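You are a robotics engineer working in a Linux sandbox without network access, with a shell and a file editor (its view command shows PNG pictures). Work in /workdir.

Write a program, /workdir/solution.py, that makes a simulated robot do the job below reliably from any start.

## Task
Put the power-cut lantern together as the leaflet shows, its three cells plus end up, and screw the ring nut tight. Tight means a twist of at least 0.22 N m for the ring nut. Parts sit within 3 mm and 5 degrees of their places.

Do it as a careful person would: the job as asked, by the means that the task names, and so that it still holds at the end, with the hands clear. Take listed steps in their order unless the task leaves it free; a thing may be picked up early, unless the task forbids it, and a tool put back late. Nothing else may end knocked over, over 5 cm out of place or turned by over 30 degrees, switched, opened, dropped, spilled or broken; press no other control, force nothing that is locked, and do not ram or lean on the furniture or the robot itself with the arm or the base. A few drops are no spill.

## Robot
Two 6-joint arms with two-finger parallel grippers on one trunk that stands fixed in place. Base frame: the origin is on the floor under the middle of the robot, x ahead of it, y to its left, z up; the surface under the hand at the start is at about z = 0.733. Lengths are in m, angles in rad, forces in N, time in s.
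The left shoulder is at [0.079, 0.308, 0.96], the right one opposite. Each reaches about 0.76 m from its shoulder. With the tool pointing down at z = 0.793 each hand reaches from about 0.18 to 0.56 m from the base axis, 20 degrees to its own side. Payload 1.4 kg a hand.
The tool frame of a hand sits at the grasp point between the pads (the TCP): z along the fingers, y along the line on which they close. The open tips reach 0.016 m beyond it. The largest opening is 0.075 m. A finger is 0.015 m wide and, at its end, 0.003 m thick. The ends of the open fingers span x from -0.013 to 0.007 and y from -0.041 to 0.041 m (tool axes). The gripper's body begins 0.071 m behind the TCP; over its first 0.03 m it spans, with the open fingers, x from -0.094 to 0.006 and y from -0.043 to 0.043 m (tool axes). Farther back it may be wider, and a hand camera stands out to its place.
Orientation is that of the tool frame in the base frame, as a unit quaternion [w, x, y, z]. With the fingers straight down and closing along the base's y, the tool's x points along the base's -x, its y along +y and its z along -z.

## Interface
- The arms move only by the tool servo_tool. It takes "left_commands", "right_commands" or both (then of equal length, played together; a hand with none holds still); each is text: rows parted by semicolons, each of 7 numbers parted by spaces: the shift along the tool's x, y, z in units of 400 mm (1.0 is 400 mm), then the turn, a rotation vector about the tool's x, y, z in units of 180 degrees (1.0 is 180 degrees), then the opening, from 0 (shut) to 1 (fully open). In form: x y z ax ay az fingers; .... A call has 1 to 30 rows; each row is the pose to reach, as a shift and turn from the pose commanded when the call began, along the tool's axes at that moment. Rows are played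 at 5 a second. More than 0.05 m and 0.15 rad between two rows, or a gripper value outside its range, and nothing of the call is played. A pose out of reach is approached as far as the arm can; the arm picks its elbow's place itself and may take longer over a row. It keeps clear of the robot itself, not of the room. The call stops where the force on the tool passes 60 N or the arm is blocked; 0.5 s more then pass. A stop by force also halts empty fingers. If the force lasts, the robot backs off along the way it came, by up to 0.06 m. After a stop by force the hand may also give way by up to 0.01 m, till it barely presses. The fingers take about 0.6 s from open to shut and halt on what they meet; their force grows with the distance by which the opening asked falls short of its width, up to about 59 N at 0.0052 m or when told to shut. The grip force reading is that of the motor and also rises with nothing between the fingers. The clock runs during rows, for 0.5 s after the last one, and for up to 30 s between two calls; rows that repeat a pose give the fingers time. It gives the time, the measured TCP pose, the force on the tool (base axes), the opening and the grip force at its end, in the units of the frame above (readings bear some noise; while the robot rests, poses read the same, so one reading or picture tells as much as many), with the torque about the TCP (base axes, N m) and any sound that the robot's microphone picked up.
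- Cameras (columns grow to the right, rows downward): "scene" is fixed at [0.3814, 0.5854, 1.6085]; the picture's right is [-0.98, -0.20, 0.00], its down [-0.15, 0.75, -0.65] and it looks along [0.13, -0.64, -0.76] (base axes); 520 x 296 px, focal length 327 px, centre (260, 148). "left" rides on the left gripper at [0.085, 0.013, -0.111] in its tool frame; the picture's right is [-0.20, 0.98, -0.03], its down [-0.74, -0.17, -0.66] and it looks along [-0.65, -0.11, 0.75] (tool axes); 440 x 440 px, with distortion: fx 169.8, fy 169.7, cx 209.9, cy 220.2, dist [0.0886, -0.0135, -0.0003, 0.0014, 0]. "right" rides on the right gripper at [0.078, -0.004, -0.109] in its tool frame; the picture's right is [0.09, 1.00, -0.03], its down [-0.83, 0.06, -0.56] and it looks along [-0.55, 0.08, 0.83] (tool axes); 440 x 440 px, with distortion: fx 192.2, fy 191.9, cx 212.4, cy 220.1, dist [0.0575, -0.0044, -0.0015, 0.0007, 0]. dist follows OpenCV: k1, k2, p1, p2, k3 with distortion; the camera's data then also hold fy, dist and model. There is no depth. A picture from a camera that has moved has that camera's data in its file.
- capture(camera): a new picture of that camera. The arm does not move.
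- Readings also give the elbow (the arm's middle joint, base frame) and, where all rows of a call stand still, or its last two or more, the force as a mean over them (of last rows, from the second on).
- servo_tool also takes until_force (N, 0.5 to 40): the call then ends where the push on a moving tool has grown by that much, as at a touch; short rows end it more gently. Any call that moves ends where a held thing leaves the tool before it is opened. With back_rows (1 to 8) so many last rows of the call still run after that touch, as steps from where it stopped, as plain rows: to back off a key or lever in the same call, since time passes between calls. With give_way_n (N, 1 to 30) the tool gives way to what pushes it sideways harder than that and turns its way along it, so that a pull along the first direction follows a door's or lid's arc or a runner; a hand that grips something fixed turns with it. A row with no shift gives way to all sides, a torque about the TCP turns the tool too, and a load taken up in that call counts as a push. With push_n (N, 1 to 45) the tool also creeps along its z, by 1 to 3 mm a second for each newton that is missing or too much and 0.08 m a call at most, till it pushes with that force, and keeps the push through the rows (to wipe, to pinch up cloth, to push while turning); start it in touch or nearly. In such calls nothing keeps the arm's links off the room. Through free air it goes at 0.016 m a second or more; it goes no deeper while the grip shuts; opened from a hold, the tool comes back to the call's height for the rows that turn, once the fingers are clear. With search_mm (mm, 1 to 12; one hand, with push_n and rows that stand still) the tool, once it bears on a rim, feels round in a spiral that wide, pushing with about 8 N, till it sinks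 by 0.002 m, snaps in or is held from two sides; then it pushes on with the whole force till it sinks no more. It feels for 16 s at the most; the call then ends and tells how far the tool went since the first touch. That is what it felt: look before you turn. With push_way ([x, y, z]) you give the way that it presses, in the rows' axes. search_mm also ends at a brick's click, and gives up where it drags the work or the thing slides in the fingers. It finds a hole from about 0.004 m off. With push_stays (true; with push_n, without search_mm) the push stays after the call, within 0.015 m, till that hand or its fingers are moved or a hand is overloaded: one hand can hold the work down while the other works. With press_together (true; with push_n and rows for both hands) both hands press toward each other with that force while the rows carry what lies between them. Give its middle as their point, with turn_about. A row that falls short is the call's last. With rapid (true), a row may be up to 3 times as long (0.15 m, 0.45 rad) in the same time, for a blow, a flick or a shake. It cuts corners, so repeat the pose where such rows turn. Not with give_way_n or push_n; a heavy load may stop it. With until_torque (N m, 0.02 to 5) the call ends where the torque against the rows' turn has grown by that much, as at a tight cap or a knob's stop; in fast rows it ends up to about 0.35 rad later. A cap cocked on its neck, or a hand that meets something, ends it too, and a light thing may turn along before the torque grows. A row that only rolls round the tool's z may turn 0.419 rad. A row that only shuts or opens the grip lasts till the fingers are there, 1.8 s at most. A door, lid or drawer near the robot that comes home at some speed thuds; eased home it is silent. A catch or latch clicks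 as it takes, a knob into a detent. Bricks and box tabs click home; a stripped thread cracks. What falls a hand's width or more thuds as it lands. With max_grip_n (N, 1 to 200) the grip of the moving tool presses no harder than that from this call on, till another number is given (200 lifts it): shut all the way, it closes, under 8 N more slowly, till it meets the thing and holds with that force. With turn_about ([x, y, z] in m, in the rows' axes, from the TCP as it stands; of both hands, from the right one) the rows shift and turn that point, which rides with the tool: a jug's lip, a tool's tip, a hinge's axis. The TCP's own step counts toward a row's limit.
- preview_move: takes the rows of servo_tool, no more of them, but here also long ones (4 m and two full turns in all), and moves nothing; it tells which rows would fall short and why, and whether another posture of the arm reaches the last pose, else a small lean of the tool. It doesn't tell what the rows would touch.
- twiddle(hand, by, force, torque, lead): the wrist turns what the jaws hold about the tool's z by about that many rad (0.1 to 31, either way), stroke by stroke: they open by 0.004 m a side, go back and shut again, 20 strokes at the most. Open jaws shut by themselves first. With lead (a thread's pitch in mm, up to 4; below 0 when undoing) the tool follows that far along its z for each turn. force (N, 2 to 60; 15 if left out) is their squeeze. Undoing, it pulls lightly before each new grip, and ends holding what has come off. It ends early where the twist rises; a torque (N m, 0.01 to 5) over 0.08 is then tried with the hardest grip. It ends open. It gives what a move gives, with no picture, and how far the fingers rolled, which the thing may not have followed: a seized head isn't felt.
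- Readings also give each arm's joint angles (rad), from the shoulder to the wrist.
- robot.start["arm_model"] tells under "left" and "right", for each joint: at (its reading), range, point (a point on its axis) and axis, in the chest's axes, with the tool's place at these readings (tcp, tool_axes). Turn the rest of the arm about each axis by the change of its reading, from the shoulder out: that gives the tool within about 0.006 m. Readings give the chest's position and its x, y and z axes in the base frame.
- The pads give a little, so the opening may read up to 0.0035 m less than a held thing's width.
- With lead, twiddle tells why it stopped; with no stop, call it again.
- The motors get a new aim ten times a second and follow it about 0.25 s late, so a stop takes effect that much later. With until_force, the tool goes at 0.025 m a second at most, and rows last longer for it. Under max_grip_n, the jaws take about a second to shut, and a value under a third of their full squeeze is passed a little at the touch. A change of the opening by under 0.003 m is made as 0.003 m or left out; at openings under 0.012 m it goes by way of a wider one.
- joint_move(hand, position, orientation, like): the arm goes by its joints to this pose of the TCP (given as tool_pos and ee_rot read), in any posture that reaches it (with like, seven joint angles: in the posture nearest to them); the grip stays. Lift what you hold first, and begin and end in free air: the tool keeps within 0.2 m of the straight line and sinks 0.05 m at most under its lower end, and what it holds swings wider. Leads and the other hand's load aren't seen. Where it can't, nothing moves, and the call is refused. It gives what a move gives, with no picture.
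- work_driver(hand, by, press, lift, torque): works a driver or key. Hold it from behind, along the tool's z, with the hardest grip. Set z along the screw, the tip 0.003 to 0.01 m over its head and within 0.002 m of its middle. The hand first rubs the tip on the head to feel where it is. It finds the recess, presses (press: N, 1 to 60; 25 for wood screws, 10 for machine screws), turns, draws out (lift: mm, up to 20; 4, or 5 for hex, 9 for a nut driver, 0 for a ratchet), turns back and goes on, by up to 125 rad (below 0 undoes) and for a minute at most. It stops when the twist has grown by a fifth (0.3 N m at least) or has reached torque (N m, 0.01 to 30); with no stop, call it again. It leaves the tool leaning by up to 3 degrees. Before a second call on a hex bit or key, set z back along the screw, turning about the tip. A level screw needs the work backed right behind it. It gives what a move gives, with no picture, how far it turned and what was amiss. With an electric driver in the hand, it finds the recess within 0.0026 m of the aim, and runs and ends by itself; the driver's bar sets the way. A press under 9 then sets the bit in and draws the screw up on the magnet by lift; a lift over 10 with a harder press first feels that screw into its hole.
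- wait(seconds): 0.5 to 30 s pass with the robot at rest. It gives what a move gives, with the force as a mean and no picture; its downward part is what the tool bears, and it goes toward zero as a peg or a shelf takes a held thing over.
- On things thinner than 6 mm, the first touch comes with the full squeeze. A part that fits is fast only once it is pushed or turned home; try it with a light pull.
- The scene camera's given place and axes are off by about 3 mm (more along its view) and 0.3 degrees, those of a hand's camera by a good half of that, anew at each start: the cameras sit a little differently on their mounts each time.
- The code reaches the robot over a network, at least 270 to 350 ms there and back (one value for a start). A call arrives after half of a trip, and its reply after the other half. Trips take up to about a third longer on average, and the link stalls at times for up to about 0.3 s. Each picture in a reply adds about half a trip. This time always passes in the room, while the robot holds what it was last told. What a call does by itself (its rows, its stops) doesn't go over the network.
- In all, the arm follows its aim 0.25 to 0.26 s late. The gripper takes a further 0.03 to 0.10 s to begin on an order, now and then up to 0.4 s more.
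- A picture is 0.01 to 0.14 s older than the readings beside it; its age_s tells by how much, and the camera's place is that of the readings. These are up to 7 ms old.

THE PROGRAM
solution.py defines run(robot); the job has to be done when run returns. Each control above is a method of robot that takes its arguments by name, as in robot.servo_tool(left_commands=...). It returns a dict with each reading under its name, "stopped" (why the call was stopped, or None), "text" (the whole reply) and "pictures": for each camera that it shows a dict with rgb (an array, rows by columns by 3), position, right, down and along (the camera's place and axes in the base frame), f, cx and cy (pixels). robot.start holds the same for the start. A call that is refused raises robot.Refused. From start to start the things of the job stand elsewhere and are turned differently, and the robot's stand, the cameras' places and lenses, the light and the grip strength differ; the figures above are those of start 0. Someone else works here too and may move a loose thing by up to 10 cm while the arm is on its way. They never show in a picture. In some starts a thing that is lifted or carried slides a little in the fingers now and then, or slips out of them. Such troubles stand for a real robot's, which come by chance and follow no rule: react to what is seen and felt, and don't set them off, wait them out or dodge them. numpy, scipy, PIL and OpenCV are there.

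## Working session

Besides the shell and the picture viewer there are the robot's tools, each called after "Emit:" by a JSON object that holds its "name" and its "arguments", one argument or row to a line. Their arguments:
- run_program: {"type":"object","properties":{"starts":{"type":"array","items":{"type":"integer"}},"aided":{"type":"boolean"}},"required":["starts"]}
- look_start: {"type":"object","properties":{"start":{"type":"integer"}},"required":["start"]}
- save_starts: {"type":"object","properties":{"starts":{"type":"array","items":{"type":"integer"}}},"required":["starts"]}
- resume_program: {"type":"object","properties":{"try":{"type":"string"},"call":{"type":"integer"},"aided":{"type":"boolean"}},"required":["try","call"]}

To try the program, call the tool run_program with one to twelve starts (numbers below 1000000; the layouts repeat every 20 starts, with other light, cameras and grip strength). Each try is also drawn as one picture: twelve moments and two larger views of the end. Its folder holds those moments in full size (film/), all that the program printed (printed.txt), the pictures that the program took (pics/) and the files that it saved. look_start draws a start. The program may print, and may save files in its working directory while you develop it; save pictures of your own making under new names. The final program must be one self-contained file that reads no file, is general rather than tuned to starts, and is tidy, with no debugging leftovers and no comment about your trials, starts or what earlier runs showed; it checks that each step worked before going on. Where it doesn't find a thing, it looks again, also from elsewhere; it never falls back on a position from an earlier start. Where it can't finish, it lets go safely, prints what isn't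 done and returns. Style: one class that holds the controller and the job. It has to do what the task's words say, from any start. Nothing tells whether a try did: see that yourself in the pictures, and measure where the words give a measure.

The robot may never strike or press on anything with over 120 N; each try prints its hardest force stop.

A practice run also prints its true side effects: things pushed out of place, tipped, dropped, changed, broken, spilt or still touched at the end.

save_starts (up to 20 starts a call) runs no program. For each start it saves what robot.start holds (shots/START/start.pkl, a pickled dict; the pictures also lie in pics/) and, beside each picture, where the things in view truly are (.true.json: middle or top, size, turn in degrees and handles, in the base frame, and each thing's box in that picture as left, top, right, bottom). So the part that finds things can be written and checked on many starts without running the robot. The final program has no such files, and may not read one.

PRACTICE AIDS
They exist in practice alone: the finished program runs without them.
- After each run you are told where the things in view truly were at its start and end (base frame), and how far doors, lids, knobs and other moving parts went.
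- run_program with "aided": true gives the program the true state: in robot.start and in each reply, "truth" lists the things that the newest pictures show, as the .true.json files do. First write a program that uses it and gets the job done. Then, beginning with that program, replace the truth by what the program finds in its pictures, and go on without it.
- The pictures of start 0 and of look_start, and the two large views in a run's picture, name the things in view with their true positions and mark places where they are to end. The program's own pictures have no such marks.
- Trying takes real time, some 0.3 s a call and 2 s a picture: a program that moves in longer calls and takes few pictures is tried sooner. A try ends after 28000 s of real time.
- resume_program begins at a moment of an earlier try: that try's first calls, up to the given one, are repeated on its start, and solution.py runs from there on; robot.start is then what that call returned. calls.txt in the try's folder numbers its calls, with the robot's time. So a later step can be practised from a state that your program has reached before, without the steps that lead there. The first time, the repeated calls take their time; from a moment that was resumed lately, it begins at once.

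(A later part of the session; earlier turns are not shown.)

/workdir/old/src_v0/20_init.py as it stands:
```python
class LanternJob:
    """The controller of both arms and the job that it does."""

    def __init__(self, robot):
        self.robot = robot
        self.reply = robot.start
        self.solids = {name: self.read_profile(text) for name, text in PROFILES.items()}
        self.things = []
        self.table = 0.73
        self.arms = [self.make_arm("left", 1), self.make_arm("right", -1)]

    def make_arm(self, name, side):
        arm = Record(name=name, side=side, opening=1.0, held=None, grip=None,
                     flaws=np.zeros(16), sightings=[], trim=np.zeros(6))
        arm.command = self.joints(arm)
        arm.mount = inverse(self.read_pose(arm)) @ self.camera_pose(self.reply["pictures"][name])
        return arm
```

Emit:
{"name": "run_program", "arguments": {
  "starts": [1,2,3,4,5,8,9,11,12,13,16,18],
  "aided": true
}}

```text
start 1: the program ran to its end; ended at 173 s after 76 calls; force stops 0; side effects: none; picture: runs/011_start1/film.png
truly, at the start (base frame, m): lantern base middle [0.718, 0.124, 0.828], turned -55.0 degrees; dry cell middle [0.487, 0.083, 0.766], turned -30.0 degrees; dry cell middle [0.44, 0.31, 0.766], turned 4.0 degrees; dry cell middle [0.396, 0.474, 0.766], turned 84.0 degrees; battery housing middle [0.526, 0.467, 0.775], turned -80.0 degrees; light tower middle [0.551, 0.029, 0.761], turned 170.0 degrees; lantern globe middle [0.495, -0.079, 0.77], turned -13.0 degrees; lantern hood middle [0.743, -0.143, 0.75], turned -5.0 degrees; ring nut middle [0.478, 0.011, 0.75], turned -21.0 degrees
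truly, at the end (base frame, m): lantern base middle [0.718, 0.124, 0.828], turned -55.0 degrees; dry cell middle [0.487, 0.083, 0.766], turned -30.0 degrees; dry cell middle [0.44, 0.31, 0.766], turned 4.0 degrees; dry cell middle [0.396, 0.474, 0.766], turned 84.0 degrees; battery housing middle [0.526, 0.467, 0.775], turned -80.0 degrees; light tower middle [0.551, 0.029, 0.761], turned 170.0 degrees; lantern globe middle [0.495, -0.079, 0.77], turned -13.0 degrees; lantern hood middle [0.743, -0.143, 0.75], turned -5.0 degrees; ring nut middle [0.478, 0.011, 0.75], turned -21.0 degrees
hou -4 9 -0 | bas -3 8 -0 | hoo -4 8 -0 | cel -4 9 -0 | cel -4 8 -0 | cel -4 9 -0 | nut -4 7 -0 | tow -4 7 -0 | glo -4 6 -0 missing []
[ 0.5 -0.1 -0.3] [-0.6 -0.9 -0.1] [-0.2  0.2  0.4] seen [-0.7 -1.6 -0.3]
[-0.3 -0.1 -0.6] [ 1.1  0.3 -0.3] [0.  0.2 0. ] seen [ 0.   0.3 -0.5]
[-0.3  0.3 -1.2] [-0.6 -0.5 -0.5] [-0.2 -0.4  0.3] seen [-0.5 -0.5 -0.3]
[ 1.2 -0.6  1. ] [-0.3  0.4 -0.5] [-0.6  1.  -1.3] seen [0.5 0.2 0.9]
[-0.2 -0.4 -0. ] [ 0.4  0.8 -0.1] [ 2.  -0.8  1.2] seen [-0.4  0.2 -0.2]
[ 1.2 -0.7  1.3] [ 0.1  0.3 -0.1] [-0.8  0.2 -1.2] seen [ 0.2  0.3 -0.5]
[ 0.6 -0.1  0.3] [-0.9 -0.1 -0.8] [-0.3  0.4 -0.1] seen [ 0.2 -0.4  0.7]
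[-0.5  0.5  0.3] [ 1.3 -0.4  1. ] [-1.3  0.4 -2.1] seen [ 0.2 -0.1  0.1]
[-0.8  0.4 -1.1] [-0.2  1.7 -0.2] [ 1.1 -1.7  1.9] seen [-0.   0.1 -0.2]
[-0.2  0.2 -0.2] [-0.1 -0.1  0.7] [ 0.2 -0.2  0.2] seen [-0.3 -0.2 -0.4]
[1.7 1.3 0.1] [-0.3 -0.5  0.2] [-0.3  0.5  0. ] seen [-0.  -0.1  0.4]
[ 1.1 -0.3  1.9] [ 0.5 -0.1 -0.9] [-0.4  0.5 -0.4] seen [-0.2  0.4 -0.8]
[-0.4  0.2 -2.4] [ 0.6 -0.4  2.2] [ 1.6 -0.6  2. ] seen [-0.3 -0.1 -0.5]
[-2.   1.4 -2.2] [-0.6  0.5 -1.5] [0.3 0.  0.5] seen [0.8 0.5 1.1]

start 2: the program ran to its end; ended at 176 s after 76 calls; force stops 0; side effects: none; picture: runs/011_start2/film.png
truly, at the start (base frame, m): lantern base middle [0.543, -0.037, 0.822], turned 20.0 degrees; dry cell middle [0.447, 0.119, 0.76], turned -84.0 degrees; dry cell middle [0.292, -0.274, 0.76], turned -2.0 degrees; dry cell middle [0.459, -0.387, 0.76], turned -174.0 degrees; battery housing middle [0.587, 0.159, 0.769], turned 169.0 degrees; light tower middle [0.46, 0.271, 0.755], turned 115.0 degrees; lantern globe middle [0.372, 0.113, 0.764], turned 37.0 degrees; lantern hood middle [0.529, -0.192, 0.744], turned -55.0 degrees; ring nut middle [0.343, -0.07, 0.744], turned -148.0 degrees; leaflet middle [0.774, -0.219, 0.863], turned -107.0 degrees
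truly, at the end (base frame, m): lantern base middle [0.543, -0.037, 0.822], turned 20.0 degrees; dry cell middle [0.447, 0.119, 0.76], turned -84.0 degrees; dry cell middle [0.292, -0.274, 0.76], turned -2.0 degrees; dry cell middle [0.459, -0.387, 0.76], turned -174.0 degrees; battery housing middle [0.587, 0.159, 0.769], turned 169.0 degrees; light tower middle [0.46, 0.271, 0.755], turned 115.0 degrees; lantern globe middle [0.372, 0.113, 0.764], turned 37.0 degrees; lantern hood middle [0.529, -0.192, 0.744], turned -55.0 degrees; ring nut middle [0.343, -0.07, 0.744], turned -148.0 degrees; leaflet middle [0.774, -0.219, 0.863], turned -107.0 degrees
hou -9 2 -1 | hoo -9 2 -1 | cel -10 2 -1 | cel -10 3 -1 | bas -10 2 -1 | cel -9 3 -1 | nut -10 2 -1 | tow -9 4 -1 | glo -10 4 -1 missing []
[-0.4  1.4 -0.7] [ 0.8 -0.7 -0.3] [-0.4 -0.5 -0.5] seen [-1.  -1.6 -0.3]
[ 0.5 -0.3  0.7] [-0.  0. -0.] [-0.  0. -0.] seen [-0.8 -1.4 -0.4]
[-0.7  1.3 -1.9] [ 0.2 -1.4  3.2] [ 1.1 -0.6  0.6] seen [ 0.6  0.4 -0.5]
[ 0.1  0.7 -0. ] [-1.2  0.4 -1.9] [1.5 0.4 0.5] seen [0.8 1.4 0.8]
[-0.6 -0.4 -1.8] [-0.3  0.9 -0.2] [ 0.5 -0.7  0.6] seen [ 0.5  0.6 -0.3]
[ 0.1 -0.2 -0.1] [0.9 0.6 1.4] [ 0.9 -1.5  2.1] seen [-0.8 -1.2 -0.6]
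[-0.1  0.1 -1.8] [-0.   1.  -1.7] [ 0.3 -0.1  3.8] seen [ 0.2  1.3 -0.1]
[ 1.9 -1.2  1.5] [-0.5  0.4 -0.7] [-0.9  0.1 -1. ] seen [-0.6 -1.1  0.8]
[ 0.7 -0.2  0.7] [-0.3  0.4 -0.2] [ 1.2 -0.  -0.7] seen [ 0.1 -0.3  0.3]
[0.6 0.5 0.2] [ 1.9 -1.3  2. ] [-1.6  1.9 -1.6] seen [-0.6 -0.1 -0.9]
[ 2.2 -1.4  4.9] [ 0.9 -1.1  1.8] [-0.   1.1  0.1] seen [ 0.3 -0.2  0.8]
[ 0.8 -0.6  0.1] [ 1.2 -1.3  1.4] [ 0.3  0.5 -0.4] seen [-1.   0.4 -1.9]
[ 0.3 -0.2  0.5] [ 0.5 -0.3  0.4] [-1.9  0.7 -2.3] seen [1.5 0.2 1.8]
[0.4 0.6 0.8] [ 0.7 -0.5  2.5] [ 0.9 -1.1 -1.7] seen [-0.2 -0.3  0.3]

start 3: the program ran to its end; ended at 167 s after 76 calls; force stops 0; side effects: none; picture: runs/011_start3/film.png
truly, at the start (base frame, m): lantern base middle [0.65, -0.084, 0.812], turned 132.0 degrees; dry cell middle [0.445, -0.18, 0.751], turned 128.0 degrees; dry cell middle [0.354, -0.009, 0.751], turned 35.0 degrees; dry cell middle [0.617, -0.337, 0.751], turned 33.0 degrees; battery housing middle [0.472, 0.02, 0.759], turned -78.0 degrees; light tower middle [0.69, -0.183, 0.745], turned -34.0 degrees; lantern globe middle [0.482, 0.129, 0.754], turned -153.0 degrees; lantern hood middle [0.688, -0.434, 0.734], turned 12.0 degrees; ring nut middle [0.538, -0.146, 0.734], turned -31.0 degrees
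truly, at the end (base frame, m): lantern base middle [0.65, -0.084, 0.812], turned 132.0 degrees; dry cell middle [0.445, -0.18, 0.751], turned 128.0 degrees; dry cell middle [0.354, -0.009, 0.751], turned 35.0 degrees; dry cell middle [0.617, -0.337, 0.751], turned 33.0 degrees; battery housing middle [0.472, 0.02, 0.759], turned -78.0 degrees; light tower middle [0.69, -0.183, 0.745], turned -34.0 degrees; lantern globe middle [0.482, 0.129, 0.754], turned -153.0 degrees; lantern hood middle [0.688, -0.434, 0.734], turned 12.0 degrees; ring nut middle [0.538, -0.146, 0.734], turned -31.0 degrees; leaflet middle [0.833, 0.052, 0.853], turned -45.0 degrees
hou 7 -7 1 | bas 6 -7 1 | hoo 4 -7 1 | cel 6 -7 1 | cel 5 -6 1 | cel 4 -8 1 | nut 6 -8 2 | tow 4 -7 1 | glo 7 -7 1 missing []
[-0.1 -0.2  0. ] [0.7 0.1 0.3] [ 0.4 -0.3  0.8] seen [ 0.4  0.1 -0.9]
[ 0.2 -0.   0.8] [ 0.   0.  -0.3] [ 0.  -0.1 -0.1] seen [-0.  -0.  -1.2]
[-0.5 -0.1 -1. ] [-0.4  0.2  0.4] [ 0.5 -0.5  0. ] seen [-0.4 -0.5  1.2]
[-0.2  1.  -2. ] [-0.  -0.8  0.5] [ 0.4 -0.2  1.3] seen [-0.5  0.  -0.5]
[ 0.3 -0.1 -1.5] [-0.1 -0.3 -2.3] [-0.   0.3 -0.1] seen [-0.   0.3 -1.1]
[0.  0.1 0.3] [0.2 0.1 1.3] [ 0.1 -0.1  0.1] seen [1.1 0.6 0.4]
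[ 0.  -0.1 -1.6] [-0.1 -0.3 -1.5] [-0.   0.5  0.2] seen [-0.2 -0.6  1.1]
[0.1 0.1 0.5] [ 0.2 -0.9  1. ] [ 0.3 -0.2  0.7] seen [-0.8 -0.6 -0.1]
[-0.1  0.1  0.1] [-0.1  0.2 -0.1] [-0.1 -0.  -0.9] seen [ 0.9  1.7 -0.6]
[-0.  -0.7  1.5] [-0.1  0.   0.3] [-0.   0.9 -1.2] seen [-0.4 -0.9  0.1]
[-0.3  0.3 -1. ] [-0.1 -0.6 -0. ] [0.3 0.9 0.8] seen [ 0.   0.1 -0.7]
[-0.1  0.3  0. ] [-0.2  0.2 -1.6] [-0.5  0.1 -1.1] seen [-0.2  0.2 -0.2]
[ 0.9 -0.8  1.9] [-0.1  0.6 -0.2] [-0.7 -0.6 -0.8] seen [0.5 0.2 0.3]
[ 0.5  0.3 -0.4] [-0.8  0.7  1.2] [ 0.8 -1.5  0.1] seen [-0.   0.   0.6]

start 4: the program ran to its end; ended at 57 s after 17 calls; force stops 0; side effects: none; picture: runs/011_start4/film.png
truly, at the start (base frame, m): lantern base middle [0.568, -0.028, 0.82], turned -97.0 degrees; dry cell middle [0.469, 0.011, 0.758], turned -123.0 degrees; dry cell middle [0.441, -0.112, 0.758], turned 158.0 degrees; dry cell middle [0.381, -0.28, 0.758], turned -84.0 degrees; battery housing middle [0.489, 0.131, 0.767], turned -171.0 degrees; light tower middle [0.425, -0.048, 0.753], turned 147.0 degrees; lantern globe middle [0.325, 0.247, 0.762], turned 16.0 degrees; lantern hood middle [0.611, -0.311, 0.742], turned 89.0 degrees; ring nut middle [0.594, -0.202, 0.742], turned 34.0 degrees
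truly, at the end (base frame, m): lantern base middle [0.568, -0.028, 0.82], turned -97.0 degrees; dry cell middle [0.469, 0.011, 0.758], turned -123.0 degrees; dry cell middle [0.441, -0.112, 0.758], turned 158.0 degrees; dry cell middle [0.381, -0.28, 0.758], turned -84.0 degrees; battery housing middle [0.489, 0.131, 0.767], turned -171.0 degrees; light tower middle [0.425, -0.048, 0.753], turned 147.0 degrees; lantern globe middle [0.325, 0.247, 0.762], turned 16.0 degrees; lantern hood middle [0.611, -0.311, 0.742], turned 89.0 degrees; ring nut middle [0.594, -0.202, 0.742], turned 34.0 degrees
hou -7 1 0 | bas -8 0 0 | cel -8 1 0 | cel -9 -1 0 | hoo -7 -2 0 | cel -9 -0 0 | nut -8 0 0 | tow -8 1 0 | glo -7 0 0 missing []

start 5: the program ran to its end; ended at 59 s after 17 calls; force stops 0; side effects: none; picture: runs/011_start5/film.png
truly, at the start (base frame, m): lantern base middle [0.327, -0.376, 0.813], turned -27.0 degrees; dry cell middle [0.459, -0.128, 0.752], turned 70.0 degrees; dry cell middle [0.431, -0.447, 0.752], turned -105.0 degrees; dry cell middle [0.49, 0.211, 0.752], turned 70.0 degrees; battery housing middle [0.539, 0.068, 0.76], turned 4.0 degrees; light tower middle [0.384, 0.072, 0.746], turned 167.0 degrees; lantern globe middle [0.417, -0.248, 0.755], turned 6.0 degrees; lantern hood middle [0.519, -0.22, 0.735], turned -177.0 degrees; ring nut middle [0.469, -0.373, 0.735], turned -176.0 degrees
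truly, at the end (base frame, m): lantern base middle [0.327, -0.376, 0.813], turned -27.0 degrees; dry cell middle [0.459, -0.128, 0.752], turned 70.0 degrees; dry cell middle [0.431, -0.447, 0.752], turned -105.0 degrees; dry cell middle [0.49, 0.211, 0.752], turned 70.0 degrees; battery housing middle [0.539, 0.068, 0.76], turned 4.0 degrees; light tower middle [0.384, 0.072, 0.746], turned 167.0 degrees; lantern globe middle [0.417, -0.248, 0.755], turned 6.0 degrees; lantern hood middle [0.519, -0.22, 0.735], turned -177.0 degrees; ring nut middle [0.469, -0.373, 0.735], turned -176.0 degrees
hou 3 2 3 | hoo 4 2 3 | cel 3 2 3 | cel 3 2 3 | cel 3 2 3 | bas 3 2 3 | nut 4 2 3 | tow 3 1 3 | glo 3 2 3 missing []

start 8: the program ran to its end; ended at 58 s after 17 calls; force stops 0; side effects: none; picture: runs/011_start8/film.png
truly, at the start (base frame, m): lantern base middle [0.486, -0.035, 0.818], turned -53.0 degrees; dry cell middle [0.642, 0.105, 0.757], turned -63.0 degrees; dry cell middle [0.44, 0.203, 0.757], turned -156.0 degrees; dry cell middle [0.52, 0.184, 0.757], turned 4.0 degrees; battery housing middle [0.468, 0.29, 0.765], turned -106.0 degrees; light tower middle [0.512, -0.167, 0.751], turned -20.0 degrees; lantern globe middle [0.704, 0.047, 0.76], turned -95.0 degrees; lantern hood middle [0.694, -0.097, 0.74], turned 29.0 degrees; ring nut middle [0.464, -0.185, 0.74], turned -11.0 degrees
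truly, at the end (base frame, m): lantern base middle [0.486, -0.035, 0.818], turned -53.0 degrees; dry cell middle [0.642, 0.105, 0.757], turned -63.0 degrees; dry cell middle [0.44, 0.203, 0.757], turned -156.0 degrees; dry cell middle [0.52, 0.184, 0.757], turned 4.0 degrees; battery housing middle [0.468, 0.29, 0.765], turned -106.0 degrees; light tower middle [0.512, -0.167, 0.751], turned -20.0 degrees; lantern globe middle [0.704, 0.047, 0.76], turned -95.0 degrees; lantern hood middle [0.694, -0.097, 0.74], turned 29.0 degrees; ring nut middle [0.464, -0.185, 0.74], turned -11.0 degrees
hou -4 7 2 | bas -4 7 2 | hoo -4 7 2 | cel -4 7 2 | cel -4 7 2 | cel -4 7 2 | nut -180 -273 2 | tow -5 6 2 | glo -4 8 2 missing []

start 9: the program ran to its end; ended at 61 s after 17 calls; force stops 0; side effects: none; picture: runs/011_start9/film.png
truly, at the start (base frame, m): lantern base middle [0.646, -0.01, 0.829], turned 111.0 degrees; dry cell middle [0.435, -0.008, 0.767], turned 116.0 degrees; dry cell middle [0.641, -0.315, 0.767], turned -7.0 degrees; dry cell middle [0.365, 0.033, 0.767], turned -44.0 degrees; battery housing middle [0.501, 0.144, 0.776], turned -94.0 degrees; light tower middle [0.496, -0.104, 0.762], turned 93.0 degrees; lantern globe middle [0.421, 0.312, 0.771], turned 17.0 degrees; lantern hood middle [0.759, -0.175, 0.751], turned -16.0 degrees; ring nut middle [0.461, -0.129, 0.751], turned 113.0 degrees
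truly, at the end (base frame, m): lantern base middle [0.646, -0.01, 0.829], turned 111.0 degrees; dry cell middle [0.435, -0.008, 0.767], turned 116.0 degrees; dry cell middle [0.641, -0.315, 0.767], turned -7.0 degrees; dry cell middle [0.365, 0.033, 0.767], turned -44.0 degrees; battery housing middle [0.501, 0.144, 0.776], turned -94.0 degrees; light tower middle [0.496, -0.104, 0.762], turned 93.0 degrees; lantern globe middle [0.421, 0.312, 0.771], turned 17.0 degrees; lantern hood middle [0.759, -0.175, 0.751], turned -16.0 degrees; ring nut middle [0.461, -0.129, 0.751], turned 113.0 degrees
hou 0 11 -2 | bas 1 10 -2 | hoo 1 10 -2 | cel -0 11 -2 | cel 1 9 -2 | cel 0 11 -2 | nut 0 10 -1 | tow 1 11 -2 | glo -0 12 -2 missing []

start 11: the program ran to its end; ended at 62 s after 17 calls; force stops 0; side effects: none; picture: runs/011_start11/film.png
truly, at the start (base frame, m): lantern base middle [0.605, -0.058, 0.826], turned 105.0 degrees; dry cell middle [0.579, -0.196, 0.764], turned -95.0 degrees; dry cell middle [0.483, -0.045, 0.764], turned -162.0 degrees; dry cell middle [0.482, 0.076, 0.764], turned 31.0 degrees; battery housing middle [0.537, 0.246, 0.773], turned -99.0 degrees; light tower middle [0.551, 0.073, 0.759], turned -148.0 degrees; lantern globe middle [0.419, -0.071, 0.768], turned -133.0 degrees; lantern hood middle [0.754, -0.159, 0.748], turned 18.0 degrees; ring nut middle [0.46, -0.225, 0.748], turned 50.0 degrees
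truly, at the end (base frame, m): lantern base middle [0.605, -0.058, 0.826], turned 105.0 degrees; dry cell middle [0.579, -0.196, 0.764], turned -95.0 degrees; dry cell middle [0.483, -0.045, 0.764], turned -162.0 degrees; dry cell middle [0.482, 0.076, 0.764], turned 31.0 degrees; battery housing middle [0.537, 0.246, 0.773], turned -99.0 degrees; light tower middle [0.551, 0.073, 0.759], turned -148.0 degrees; lantern globe middle [0.419, -0.071, 0.768], turned -133.0 degrees; lantern hood middle [0.754, -0.159, 0.748], turned 18.0 degrees; ring nut middle [0.46, -0.225, 0.748], turned 50.0 degrees
bas 3 -4 -1 | hoo 3 -4 -1 | cel 4 -3 -1 | cel 3 -3 -1 | hou 3 -3 -1 | cel 3 -2 -1 | nut 2 -3 -1 | tow 4 -3 -1 | glo 2 -2 -1 missing []

start 12: the program ran to its end; ended at 172 s after 76 calls; force stops 0; side effects: none; picture: runs/011_start12/film.png
truly, at the start (base frame, m): lantern base middle [0.425, -0.02, 0.816], turned -92.0 degrees; dry cell middle [0.446, 0.221, 0.755], turned 2.0 degrees; dry cell middle [0.486, 0.178, 0.755], turned 162.0 degrees; dry cell middle [0.558, 0.364, 0.755], turned -132.0 degrees; battery housing middle [0.605, 0.124, 0.763], turned -25.0 degrees; light tower middle [0.187, -0.14, 0.749], turned -116.0 degrees; lantern globe middle [0.308, 0.116, 0.758], turned -96.0 degrees; lantern hood middle [0.342, -0.196, 0.738], turned -96.0 degrees; ring nut middle [0.496, -0.23, 0.738], turned -44.0 degrees
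truly, at the end (base frame, m): lantern base middle [0.425, -0.02, 0.816], turned -92.0 degrees; dry cell middle [0.446, 0.221, 0.755], turned 2.0 degrees; dry cell middle [0.486, 0.178, 0.755], turned 162.0 degrees; dry cell middle [0.558, 0.364, 0.755], turned -132.0 degrees; battery housing middle [0.605, 0.124, 0.763], turned -25.0 degrees; light tower middle [0.187, -0.14, 0.749], turned -116.0 degrees; lantern globe middle [0.308, 0.116, 0.758], turned -96.0 degrees; lantern hood middle [0.342, -0.196, 0.738], turned -96.0 degrees; ring nut middle [0.496, -0.23, 0.738], turned -44.0 degrees; leaflet middle [0.753, -0.101, 0.857], turned -122.0 degrees
hou 0 7 1 | bas 1 6 1 | hoo 2 6 1 | cel 1 7 1 | cel -0 7 1 | cel 1 7 1 | nut 2 6 1 | tow 0 6 1 | glo -1 7 1 missing []
[-0.  -0.3  0.6] [ 0.1 -0.2 -0.4] [-1.1  0.7 -1.1] seen [-1.3 -1.  -1.1]
[ 0.8 -1.   1.6] [-0.2  0.5 -0.5] [ 0.7 -0.4  0.3] seen [0.4 0.  0.2]
[-0.9  0.9 -1.7] [-0.2  0.1  0.3] [ 0.9 -0.1 -0.7] seen [ 0.4 -0.   0.6]
[ 1.  -0.4 -0.5] [-1.4 -1.3 -0.3] [-0.3  1.2 -1. ] seen [-1.8 -0.9  0.5]
[-0.1  0.2  0.1] [-0.  -1.2 -0.5] [-0.7  0.5 -0.4] seen [ 0.3  0.5 -1.8]
[ 0.7 -0.3  0.8] [-0.8  0.3 -1.3] [-0.7  1.  -0.7] seen [ 0.1 -0.1 -0. ]
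[ 0.9 -0.4 -0.1] [-1.   0.1 -0.4] [ 2.7 -1.2  2.9] seen [ 0.2 -0.1  0. ]
[ 0.  -1.4 -0. ] [ 0.2 -0.3  1.5] [ 0.7 -0.6  0.2] seen [-0.2 -0.2  0.5]
[-0.7 -0.1  0.2] [ 0.1  0.  -1.2] [-0.8  0.7 -1.3] seen [ 0.1  0.6 -0. ]
[0.6 0.8 0.3] [ 1.2 -0.5 -0.7] [-0.4 -0.9  0. ] seen [ 1.   0.5 -0.6]
[ 0.8 -0.4  0.6] [-0.6  0.9 -1.6] [-0.9  0.3  0.7] seen [-0.4 -0.4  0.7]
[ 1.3 -0.8  0.7] [-1.5  1.1 -2. ] [ 0.6 -0.4  0.3] seen [ 0.1 -0.7  0.5]
[-0.1  0.1 -0.9] [-1.   0.5 -0.5] [ 1.  -0.9  1.4] seen [-0.4  0.9 -0.1]
[-1.1  0.3 -1.4] [ 0.7 -0.4  0.4] [0.2 0.2 0. ] seen [ 0.4 -0.9  0.5]

start 13: the program ran to its end; ended at 62 s after 17 calls; force stops 0; side effects: none; picture: runs/011_start13/film.png
truly, at the start (base frame, m): lantern base middle [0.559, -0.124, 0.823], turned -3.0 degrees; dry cell middle [0.537, 0.14, 0.762], turned 41.0 degrees; dry cell middle [0.514, -0.239, 0.762], turned 3.0 degrees; dry cell middle [0.412, -0.244, 0.762], turned -180.0 degrees; battery housing middle [0.636, 0.082, 0.77], turned -121.0 degrees; light tower middle [0.47, 0.012, 0.756], turned 38.0 degrees; lantern globe middle [0.46, 0.131, 0.765], turned -69.0 degrees; lantern hood middle [0.415, -0.102, 0.745], turned 64.0 degrees; ring nut middle [0.565, -0.301, 0.745], turned -74.0 degrees
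truly, at the end (base frame, m): lantern base middle [0.559, -0.124, 0.823], turned -3.0 degrees; dry cell middle [0.537, 0.14, 0.762], turned 41.0 degrees; dry cell middle [0.514, -0.239, 0.762], turned 3.0 degrees; dry cell middle [0.412, -0.244, 0.762], turned -180.0 degrees; battery housing middle [0.636, 0.082, 0.77], turned -121.0 degrees; light tower middle [0.47, 0.012, 0.756], turned 38.0 degrees; lantern globe middle [0.46, 0.131, 0.765], turned -69.0 degrees; lantern hood middle [0.415, -0.102, 0.745], turned 64.0 degrees; ring nut middle [0.565, -0.301, 0.745], turned -74.0 degrees
hou 1 1 -1 | bas 1 -0 -1 | hoo -0 -0 -1 | cel 1 1 -1 | cel 1 -1 -1 | cel 1 -0 -1 | nut 1 -0 -1 | tow -1 1 -1 | glo -1 2 -1 missing []

start 16: the program ran to its end; ended at 65 s after 17 calls; force stops 0; side effects: none; picture: runs/011_start16/film.png
truly, at the start (base frame, m): lantern base middle [0.475, 0.075, 0.818], turned 22.0 degrees; dry cell middle [0.544, -0.075, 0.757], turned 17.0 degrees; dry cell middle [0.629, 0.261, 0.757], turned 116.0 degrees; dry cell middle [0.398, 0.447, 0.757], turned 31.0 degrees; battery housing middle [0.529, 0.361, 0.765], turned -73.0 degrees; light tower middle [0.459, 0.262, 0.751], turned -120.0 degrees; lantern globe middle [0.521, -0.141, 0.76], turned -24.0 degrees; lantern hood middle [0.662, 0.003, 0.74], turned 54.0 degrees; ring nut middle [0.476, -0.047, 0.74], turned 11.0 degrees
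truly, at the end (base frame, m): lantern base middle [0.475, 0.075, 0.818], turned 22.0 degrees; dry cell middle [0.544, -0.075, 0.757], turned 17.0 degrees; dry cell middle [0.629, 0.261, 0.757], turned 116.0 degrees; dry cell middle [0.398, 0.447, 0.757], turned 31.0 degrees; battery housing middle [0.529, 0.361, 0.765], turned -73.0 degrees; light tower middle [0.459, 0.262, 0.751], turned -120.0 degrees; lantern globe middle [0.521, -0.141, 0.76], turned -24.0 degrees; lantern hood middle [0.662, 0.003, 0.74], turned 54.0 degrees; ring nut middle [0.476, -0.047, 0.74], turned 11.0 degrees
hou 1 -6 -0 | bas 1 -5 -0 | hoo -1 -6 -0 | cel 2 -6 -0 | cel 2 -5 -0 | cel -0 -5 -0 | nut -1 -5 -0 | tow 1 -5 -0 | glo -1 -6 -0 missing []

start 18: the program ran to its end; ended at 63 s after 17 calls; force stops 0; side effects: none; picture: runs/011_start18/film.png
truly, at the start (base frame, m): lantern base middle [0.686, -0.015, 0.822], turned 73.0 degrees; dry cell middle [0.488, -0.359, 0.761], turned 87.0 degrees; dry cell middle [0.476, -0.035, 0.761], turned 131.0 degrees; dry cell middle [0.553, 0.17, 0.761], turned -159.0 degrees; battery housing middle [0.724, 0.151, 0.769], turned -158.0 degrees; light tower middle [0.506, -0.197, 0.755], turned 47.0 degrees; lantern globe middle [0.525, -0.29, 0.764], turned 103.0 degrees; lantern hood middle [0.643, -0.284, 0.744], turned 53.0 degrees; ring nut middle [0.413, -0.171, 0.744], turned 139.0 degrees
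truly, at the end (base frame, m): lantern base middle [0.686, -0.015, 0.822], turned 73.0 degrees; dry cell middle [0.488, -0.359, 0.761], turned 87.0 degrees; dry cell middle [0.476, -0.035, 0.761], turned 131.0 degrees; dry cell middle [0.553, 0.17, 0.761], turned -159.0 degrees; battery housing middle [0.724, 0.151, 0.769], turned -158.0 degrees; light tower middle [0.506, -0.197, 0.755], turned 47.0 degrees; lantern globe middle [0.525, -0.29, 0.764], turned 103.0 degrees; lantern hood middle [0.643, -0.284, 0.744], turned 53.0 degrees; ring nut middle [0.413, -0.171, 0.744], turned 139.0 degrees
hou 2 7 -2 | bas 2 6 -2 | hoo 2 5 -2 | cel 1 4 -2 | cel 1 6 -2 | cel 1 6 -2 | nut -0 4 -2 | tow 1 5 -2 | glo 1 4 -2 missing []
```

```bash
cd /workdir; ls; ls src dev; wc -l src/*.py
```

```text
dev
old
pics
runs
shots
solution.py
src
start0
dev:
__pycache__
build.sh
cal1.py
cal10.py
cal2.pkl
cal2.py
cal3.py
cal4.pkl
cal4.py
cal5.py
cal6.py
cal7.py
cal8.py
cal9.pkl
cal9.py
calposes.pkl
calposes.py
job.py
job0.py
kin.py
kin2.py
lay.py
lib.py
mont.py
off.py
off0.py
plot.py
rec.py
replay.py
t1.py
t2.py
t3.py
t4.py
t5.py
truth.py

src:
00_head.py
10_math.py
20_init.py
30_kin.py
35_motion.py
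40_shapes.py
50_vision.py
55_search.py
58_look.py
  101 src/00_head.py
   72 src/10_math.py
  107 src/20_init.py
   77 src/30_kin.py
   76 src/35_motion.py
   97 src/40_shapes.py
  138 src/50_vision.py
  167 src/55_search.py
   50 src/58_look.py
  885 total
```

```bash
cd /workdir; cat src/00_head.py src/10_math.py src/20_init.py
```

```text
"""Put the power-cut lantern together: cells, housing, light tower, globe, hood and ring nut.

Every part is a turned shape whose outline is fitted to the edges in the pictures. One Kalman
filter holds the parts' poses together with the errors of the arms and cameras, so the hands are
steered by what they see. Lengths are in metres and angles in radians, unless noted otherwise.
"""
from types import SimpleNamespace as Record

import cv2
import numpy as np
from numpy.linalg import norm
from scipy.linalg import block_diag
from scipy.spatial import ConvexHull
from scipy.spatial.transform import Rotation

MM = 0.001
DEG = np.pi / 180
X, Y, Z = np.eye(3)
ORIGIN = np.zeros(3)
MM_DEG = np.array([MM, MM, MM, DEG, DEG, DEG])
TABLE_HEIGHT = 0.733

# The arm. Its joints are: swing, shoulder, elbow, wrist pitch, wrist yaw and roll.
ARM_ROOT = np.array([0.06, 0.3, 0.9602])
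SHOULDER, UPPER_ARM, WRIST = 0.02, 0.264, 0.074
FOREARM, FOREARM_BEND = np.hypot(0.245, 0.06), np.arctan2(0.06, 0.245)
WRIST_TO_TCP = np.array([0.044, 0.0, 0.1663])
TOOL_AHEAD = np.array([-Z, Y, X]).T
TOOL_DOWN = np.array([-X, Y, -Z]).T
JOINT_LOW = np.array([-1.7, -1.0, 0.48, -1.46, -1.42, -1.98])
JOINT_HIGH = np.array([1.7, 1.95, 2.85, 1.46, 1.42, 1.98])
# A motor rests LAG behind its command and sinks by SAG; its link follows with some PLAY and
# droops by up to FLEX as the hand's leverage on it grows past FLEX_LEVER.
JOINT_LAG = np.array([6.7, 26.0, 17.5, 23.0, 17.0, 14.5]) / 1000
JOINT_SAG = np.array([0.0, 3.5, 4.0, 0.5, 0.0, 0.0]) / 1000
JOINT_PLAY = np.array([3.2, 1.5, 0.6, 0.9, 1.9, 0.6]) / 1000
JOINT_FLEX = np.array([0.0, 15.0, 3.0, 4.5, 1.3, 0.0]) / 1000
FLEX_LEVER = np.array([1.0, 1.0, 1.0, 0.015, 0.015, 1.0])
HAND_MIDDLE = np.array([-0.03, 0.0, -0.1])
FULL_OPENING = 0.075
FINGER_SLICES = [(14.5, 1.5), (11, 1.8), (7, 2.1), (2.5, 2.5), (-3, 3), (-9, 3.5), (-17, 5), (-28, 7), (-45, 11)]
PAD = np.array([0.5, 0.0, 9.5]) * MM

# Profiles of the parts in mm: "radius height colour" for each corner, from the foot outward
# and up. The colour is that of the face that begins there; a capital marks a visible edge.
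# g: green, k: black, m: metal, r: red, y: yellow, w: white, c: clear.
PROFILES = {
    "plate": "0 0 g, 53.4 0 g, 55.6 2.8 g, 55.6 13.9 g, 54.7 15.2 g, 53.5 15.7 g, 49.2 15.7 G,"
             "49.2 24.2 G, 47.7 24.2 G, 47.7 15.7 G, 0 15.7 g",
    "rod": "2.9 15.7 m, 2.9 182.5 m, 1.8 184 m, 0 184 m",
    "cup": "18.8 15.7 K, 18.8 30.5 k, 17.3 30.5 k, 16.9 15.9 G, 7.9 15.9 M, 0 15.9 m",
    "cell": "0 0 m, 16.2 0 R, 16.2 42 Y, 16.2 57.6 M, 15.8 58.4 m, 0 58.4 m",
    "housing": "0 60 g, 51 60 g, 51 0 g, 53.4 0 g, 52.7 61.6 g, 51.8 63.9 g, 47.9 65.6 g, 30.8 65.6 G,"
               "30.8 69.9 G, 29.5 69.9 G, 29.5 65.6 g, 18.7 65.6 G, 18.7 77.7 G, 3.6 77.7 K, 3.6 60 k",
    "tower": "3.3 0 w, 12.9 0 w, 12.9 3 w, 9.5 4 w, 9.5 49.7 W, 3.3 49.7 K, 3.3 0 k",
    "globe": "27.8 0 C, 27.8 68 C",
    "hood": "3.4 0 g, 24 0 g, 24 6.3 g, 46 6.3 g, 46 7.4 g, 18 16 G, 18 26.7 G, 3.4 26.7 K, 3.4 0 k",
    "nut": "0 0 k, 2.8 0 K, 12.6 0 k, 14.1 1.7 k, 14.1 13 k, 12.6 15.5 k, 0 15.5 k",
    "ring": "10.6 -1.6 m, 11.7 -1.1 m, 12.2 0 m, 11.7 1.1 m, 10.6 1.6 m, 9.5 1.1 m, 9 0 m, 9.5 -1.1 m,"
            "10.6 -1.6 m",
}
CUP_PLACES = 27.6 * MM * np.array([[np.cos(a), np.sin(a), 0] for a in np.array([90, 210, 330]) * DEG])
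RING_HEIGHT = 25.8 * MM
# What each colour looks like, and by how much it varies: log brightness, red/green and green/blue.
TINTS = {
    "g": (4.1, -0.45, 0.3, 0.6, 0.22, 0.25),
    "k": (3.5, -0.05, 0.05, 0.75, 0.3, 0.2),
    "m": (4.7, 0.0, 0.0, 0.8, 0.2, 0.25),
    "r": (4.0, 0.72, 0.42, 0.5, 0.33, 0.45),
    "y": (4.4, 0.2, 0.8, 0.5, 0.17, 0.5),
    "w": (4.8, 0.07, 0.1, 0.5, 0.13, 0.18),
    "c": (4.6, 0.05, 0.1, 0.6, 0.2, 0.25),
}

# The room that a part takes up, as rings in mm: inner and outer radius, foot and top.
RINGS = {
    "base": [(0, 56, 0, 17), (0, 49.5, 17, 31), (0, 3, 31, 184)],
    "cell": [(0, 16.3, 0, 60)],
    "housing": [(0, 53.5, 0, 66), (28.5, 31, 66, 70), (0, 18.7, 66, 78)],
    "tower": [(0, 13, 0, 4), (0, 9.5, 4, 50)],
    "globe": [(0, 28, 0, 68)],
    "hood": [(0, 46, 0, 9), (0, 36, 9, 13), (0, 25, 13, 15.5), (0, 18, 15.5, 27)],
    "nut": [(0, 14.2, 0, 16), (0, 12, 16, 38)],
}
# The parts in the leaflet's order, in mm: height of the middle, radius on which it lies on its side,
# width of the grip, heights below which the fingers must not reach, and its foot's height in the lantern.
PARTS = {
    "base": Record(middle=20, side=None, width=6, grips=(100, 140), seat=0),
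    "cell": Record(middle=30, side=16.3, width=32.5, grips=(34, 42), seat=16),
    "housing": Record(middle=35, side=53.5, width=37, grips=(66,), seat=16),
    "tower": Record(middle=25, side=11.5, width=19, grips=(30,), seat=94),
    "globe": Record(middle=34, side=28, width=55.5, grips=(40,), seat=82),
    "hood": Record(middle=12, side=None, width=36, grips=(15,), seat=144),
    "nut": Record(middle=8, side=14.1, width=28, grips=(0,), seat=171),
}

# Where the left hand waits and looks about (the right one opposite): x, y, z, yaw and tilt in degrees.
LOOKOUTS = [(0.30, 0.36, 1.03, -25, 20), (0.42, 0.20, 1.0, -10, 25), (0.46, 0.34, 1.0, -65, 30),
            (0.33, 0.22, 1.0, 20, 10)]


def turn(vector):
    """Rotation matrices from rotation vectors."""
    return Rotation.from_rotvec(vector).as_matrix()


def spin(axis, angle):
    """Rotation matrices about one axis."""
    return turn(np.multiply.outer(angle, axis))


def twist(matrix):
    """Rotation vectors from rotation matrices."""
    return Rotation.from_matrix(matrix).as_rotvec()


def unit(vector):
    return vector / (norm(vector, axis=-1, keepdims=True) + 1e-12)


def aim(yaw, tilt):
    """Tool axes with the fingers leaning out from straight down by tilt, toward yaw."""
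    return spin(Z, yaw) @ spin(Y, -tilt) @ TOOL_DOWN


def pose(place, axes=np.eye(3)):
    """4 x 4 matrices from places and axes."""
    place = np.asarray(place, float)
    result = np.zeros(np.broadcast_shapes(place.shape[:-1], axes.shape[:-2]) + (4, 4))
    result[..., :3, :3], result[..., :3, 3], result[..., 3, 3] = axes, place, 1
    return result


def place_of(frame):
    return frame[..., :3, 3]


def axes_of(frame):
    return frame[..., :3, :3]


def inverse(frame):
    return np.linalg.inv(frame)


def carry(frame, points):
    """Points given in a frame, in the axes in which that frame is given."""
    return points @ np.swapaxes(axes_of(frame), -1, -2) + (
        place_of(frame) if frame.ndim == 2 else place_of(frame)[:, None])


def nudge(step, pivot=ORIGIN):
    """The motions made of a shift step[:3] and a turn step[3:] about pivot."""
    axes = turn(step[..., 3:])
    return pose(pivot + step[..., :3] - axes @ pivot, axes)


def step_of(frame):
    """The shift and turn that make up a pose."""
    return np.concatenate([place_of(frame), twist(axes_of(frame))], -1)


def lever(frame, pivot=ORIGIN):
    """The matrix that turns a small step in a frame's own axes into an outer one about pivot."""
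    axes = axes_of(frame)
    return np.block([[axes, np.cross(place_of(frame) - pivot, axes.T).T], [0 * axes, axes]])


def grid(*values):
    """All combinations of the values, as one flat array for each argument."""
    return [column.ravel() for column in np.meshgrid(*values, indexing="ij")]


class LanternJob:
    """The controller of both arms and the job that it does.

    A step that goes wrong raises RuntimeError; the job then looks again and tries anew.
    """

    def __init__(self, robot):
        self.robot, self.reply = robot, robot.start
        self.solids = {name: self.read_profile(text) for name, text in PROFILES.items()}
        self.random = np.random.default_rng(0)
        self.frames, self.doubt = [], np.zeros((0, 0))
        self.arms, self.things, self.views, self.sketches = [], [], [], {}
        self.area = self.room = None
        self.table = self.add_frame(None, pose(TABLE_HEIGHT * Z), [0, 0, 8, 0, 0, 0])
        self.scene = self.add_frame(None, self.camera_pose(robot.start["pictures"]["scene"]),
                                    [3, 3, 5, 0.3, 0.3, 0.3], name="scene")
        self.parts = [self.add_frame(self.table, np.eye(4), 0, kind=kind)
                      for kind in PARTS for _ in range(3 if kind == "cell" else 1)]
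        self.base = self.parts[0]
        self.add_arm("left", 1)
        self.add_arm("right", -1)

    def add_arm(self, name, side):
        """An arm is a chain of frames: root, joints, hand and camera, each with its own error."""
        arm = Record(name=name, side=side, origin=ARM_ROOT * [1, side, 1], opening=FULL_OPENING,
                     offsets=np.zeros(6), way=np.zeros(6))
        arm.angles = arm.motors = arm.command = self.read_joints(arm)
        mount = inverse(self.read_pose(arm)) @ self.camera_pose(self.reply["pictures"][name])
        arm.root = self.add_frame(None, pose(arm.origin), [15, 6, 8, 0.4, 0.8, 0])
        arm.joints = self.add_frame(arm.root, np.eye(4), [10, 10, 10, 3.5, 2, 3.5])
        arm.hand = self.add_frame(arm.joints, np.eye(4), [2, 2, 2, 0.2, 0.2, 0.2])
        arm.camera = self.add_frame(arm.hand, mount, [1.7, 1.7, 2, 0.2, 0.2, 0.2], name=name)
        self.arms.append(arm)
        self.refresh()
        place = place_of(arm.hand.pose)
        self.learn(self.slopes(arm.hand, place)[:3], place_of(self.read_pose(arm)) - place, 6 * MM)

    def other(self, arm):
        return self.arms[arm is self.arms[0]]

    def load(self, arm):
        """The thing that an arm holds, if any."""
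        return next((thing for thing in self.things if thing.parent is arm.hand), None)

    # ---------------------------------------------------------------- the filter

    def add_frame(self, parent, local, doubt, **more):
        """A frame that rides on its parent, with six slots in the filter; doubt is in mm and degrees."""
        frame = Record(slots=slice(len(self.doubt), len(self.doubt) + 6), parent=parent, local=local,
                       pose=local, gears=np.eye(6), **more)
        self.frames.append(frame)
        self.doubt = block_diag(self.doubt, np.diag((doubt * MM_DEG) ** 2))
        return frame

    def attach(self, frame, parent, where, doubt, pivot=ORIGIN):
        """Hang a frame on a parent at a pose in the room, and forget what was known of it."""
        frame.parent, frame.local = parent, inverse(parent.pose) @ where
        self.refresh()
        self.doubt[frame.slots] = self.doubt[:, frame.slots] = 0
        self.loosen(frame, doubt, pivot)

    def loosen(self, frame, doubt, pivot=ORIGIN):
        """Allow for a frame having moved; doubt is in its own axes or, on the table, in the room's."""
        spread = lever(pose(pivot)) * doubt * MM_DEG
        if frame.parent is self.table:
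            spread = np.c_[lever(pose(pivot, axes_of(frame.pose).T)) * doubt * MM_DEG, spread[:, 5]]
        self.doubt[frame.slots, frame.slots] += spread @ spread.T

    def refresh(self):
        """Work out the pose of every frame in the room."""
        for arm in self.arms:
            joints = arm.angles + self.bend(arm, arm.angles)
            arm.joints.local = self.chain(joints)[0]
            arm.joints.gears = lever(pose(ORIGIN, axes_of(arm.joints.local).T)) @ self.jacobian(joints)
        for frame in self.frames:
            frame.pose, parent = frame.local, frame.parent
            while parent:
                frame.pose, parent = parent.local @ frame.pose, parent.parent

    def slopes(self, frame, pivot):
        """How a frame shifts and turns about pivot with each slot of the filter."""
        slopes = np.zeros((6, len(self.doubt)))
        while frame:
            slopes[:, frame.slots] = lever(frame.pose, pivot) @ frame.gears
            frame = frame.parent
        return slopes

    def correct(self, change):
        """Move every frame by its share of a change of the filter's state."""
        for frame in self.frames:
            frame.local = frame.local @ nudge(change[frame.slots])
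        for arm in self.arms:
            arm.offsets = arm.offsets + change[arm.joints.slots]
        self.refresh()

    def learn(self, slopes, misses, noise):
        """The Kalman update for measurements that differ by misses from what was expected."""
        shared = slopes @ self.doubt
        gain = np.linalg.solve(shared @ slopes.T + noise ** 2 * np.eye(len(misses)), shared).T
        self.doubt = self.doubt - gain @ shared
        self.correct(gain @ misses)

    def spread(self, frame, observer, pivot):
        """The covariance of a frame's shift and turn about pivot against another frame."""
        slopes = self.slopes(frame, pivot) - self.slopes(observer, pivot)
        return slopes @ self.doubt @ slopes.T
```

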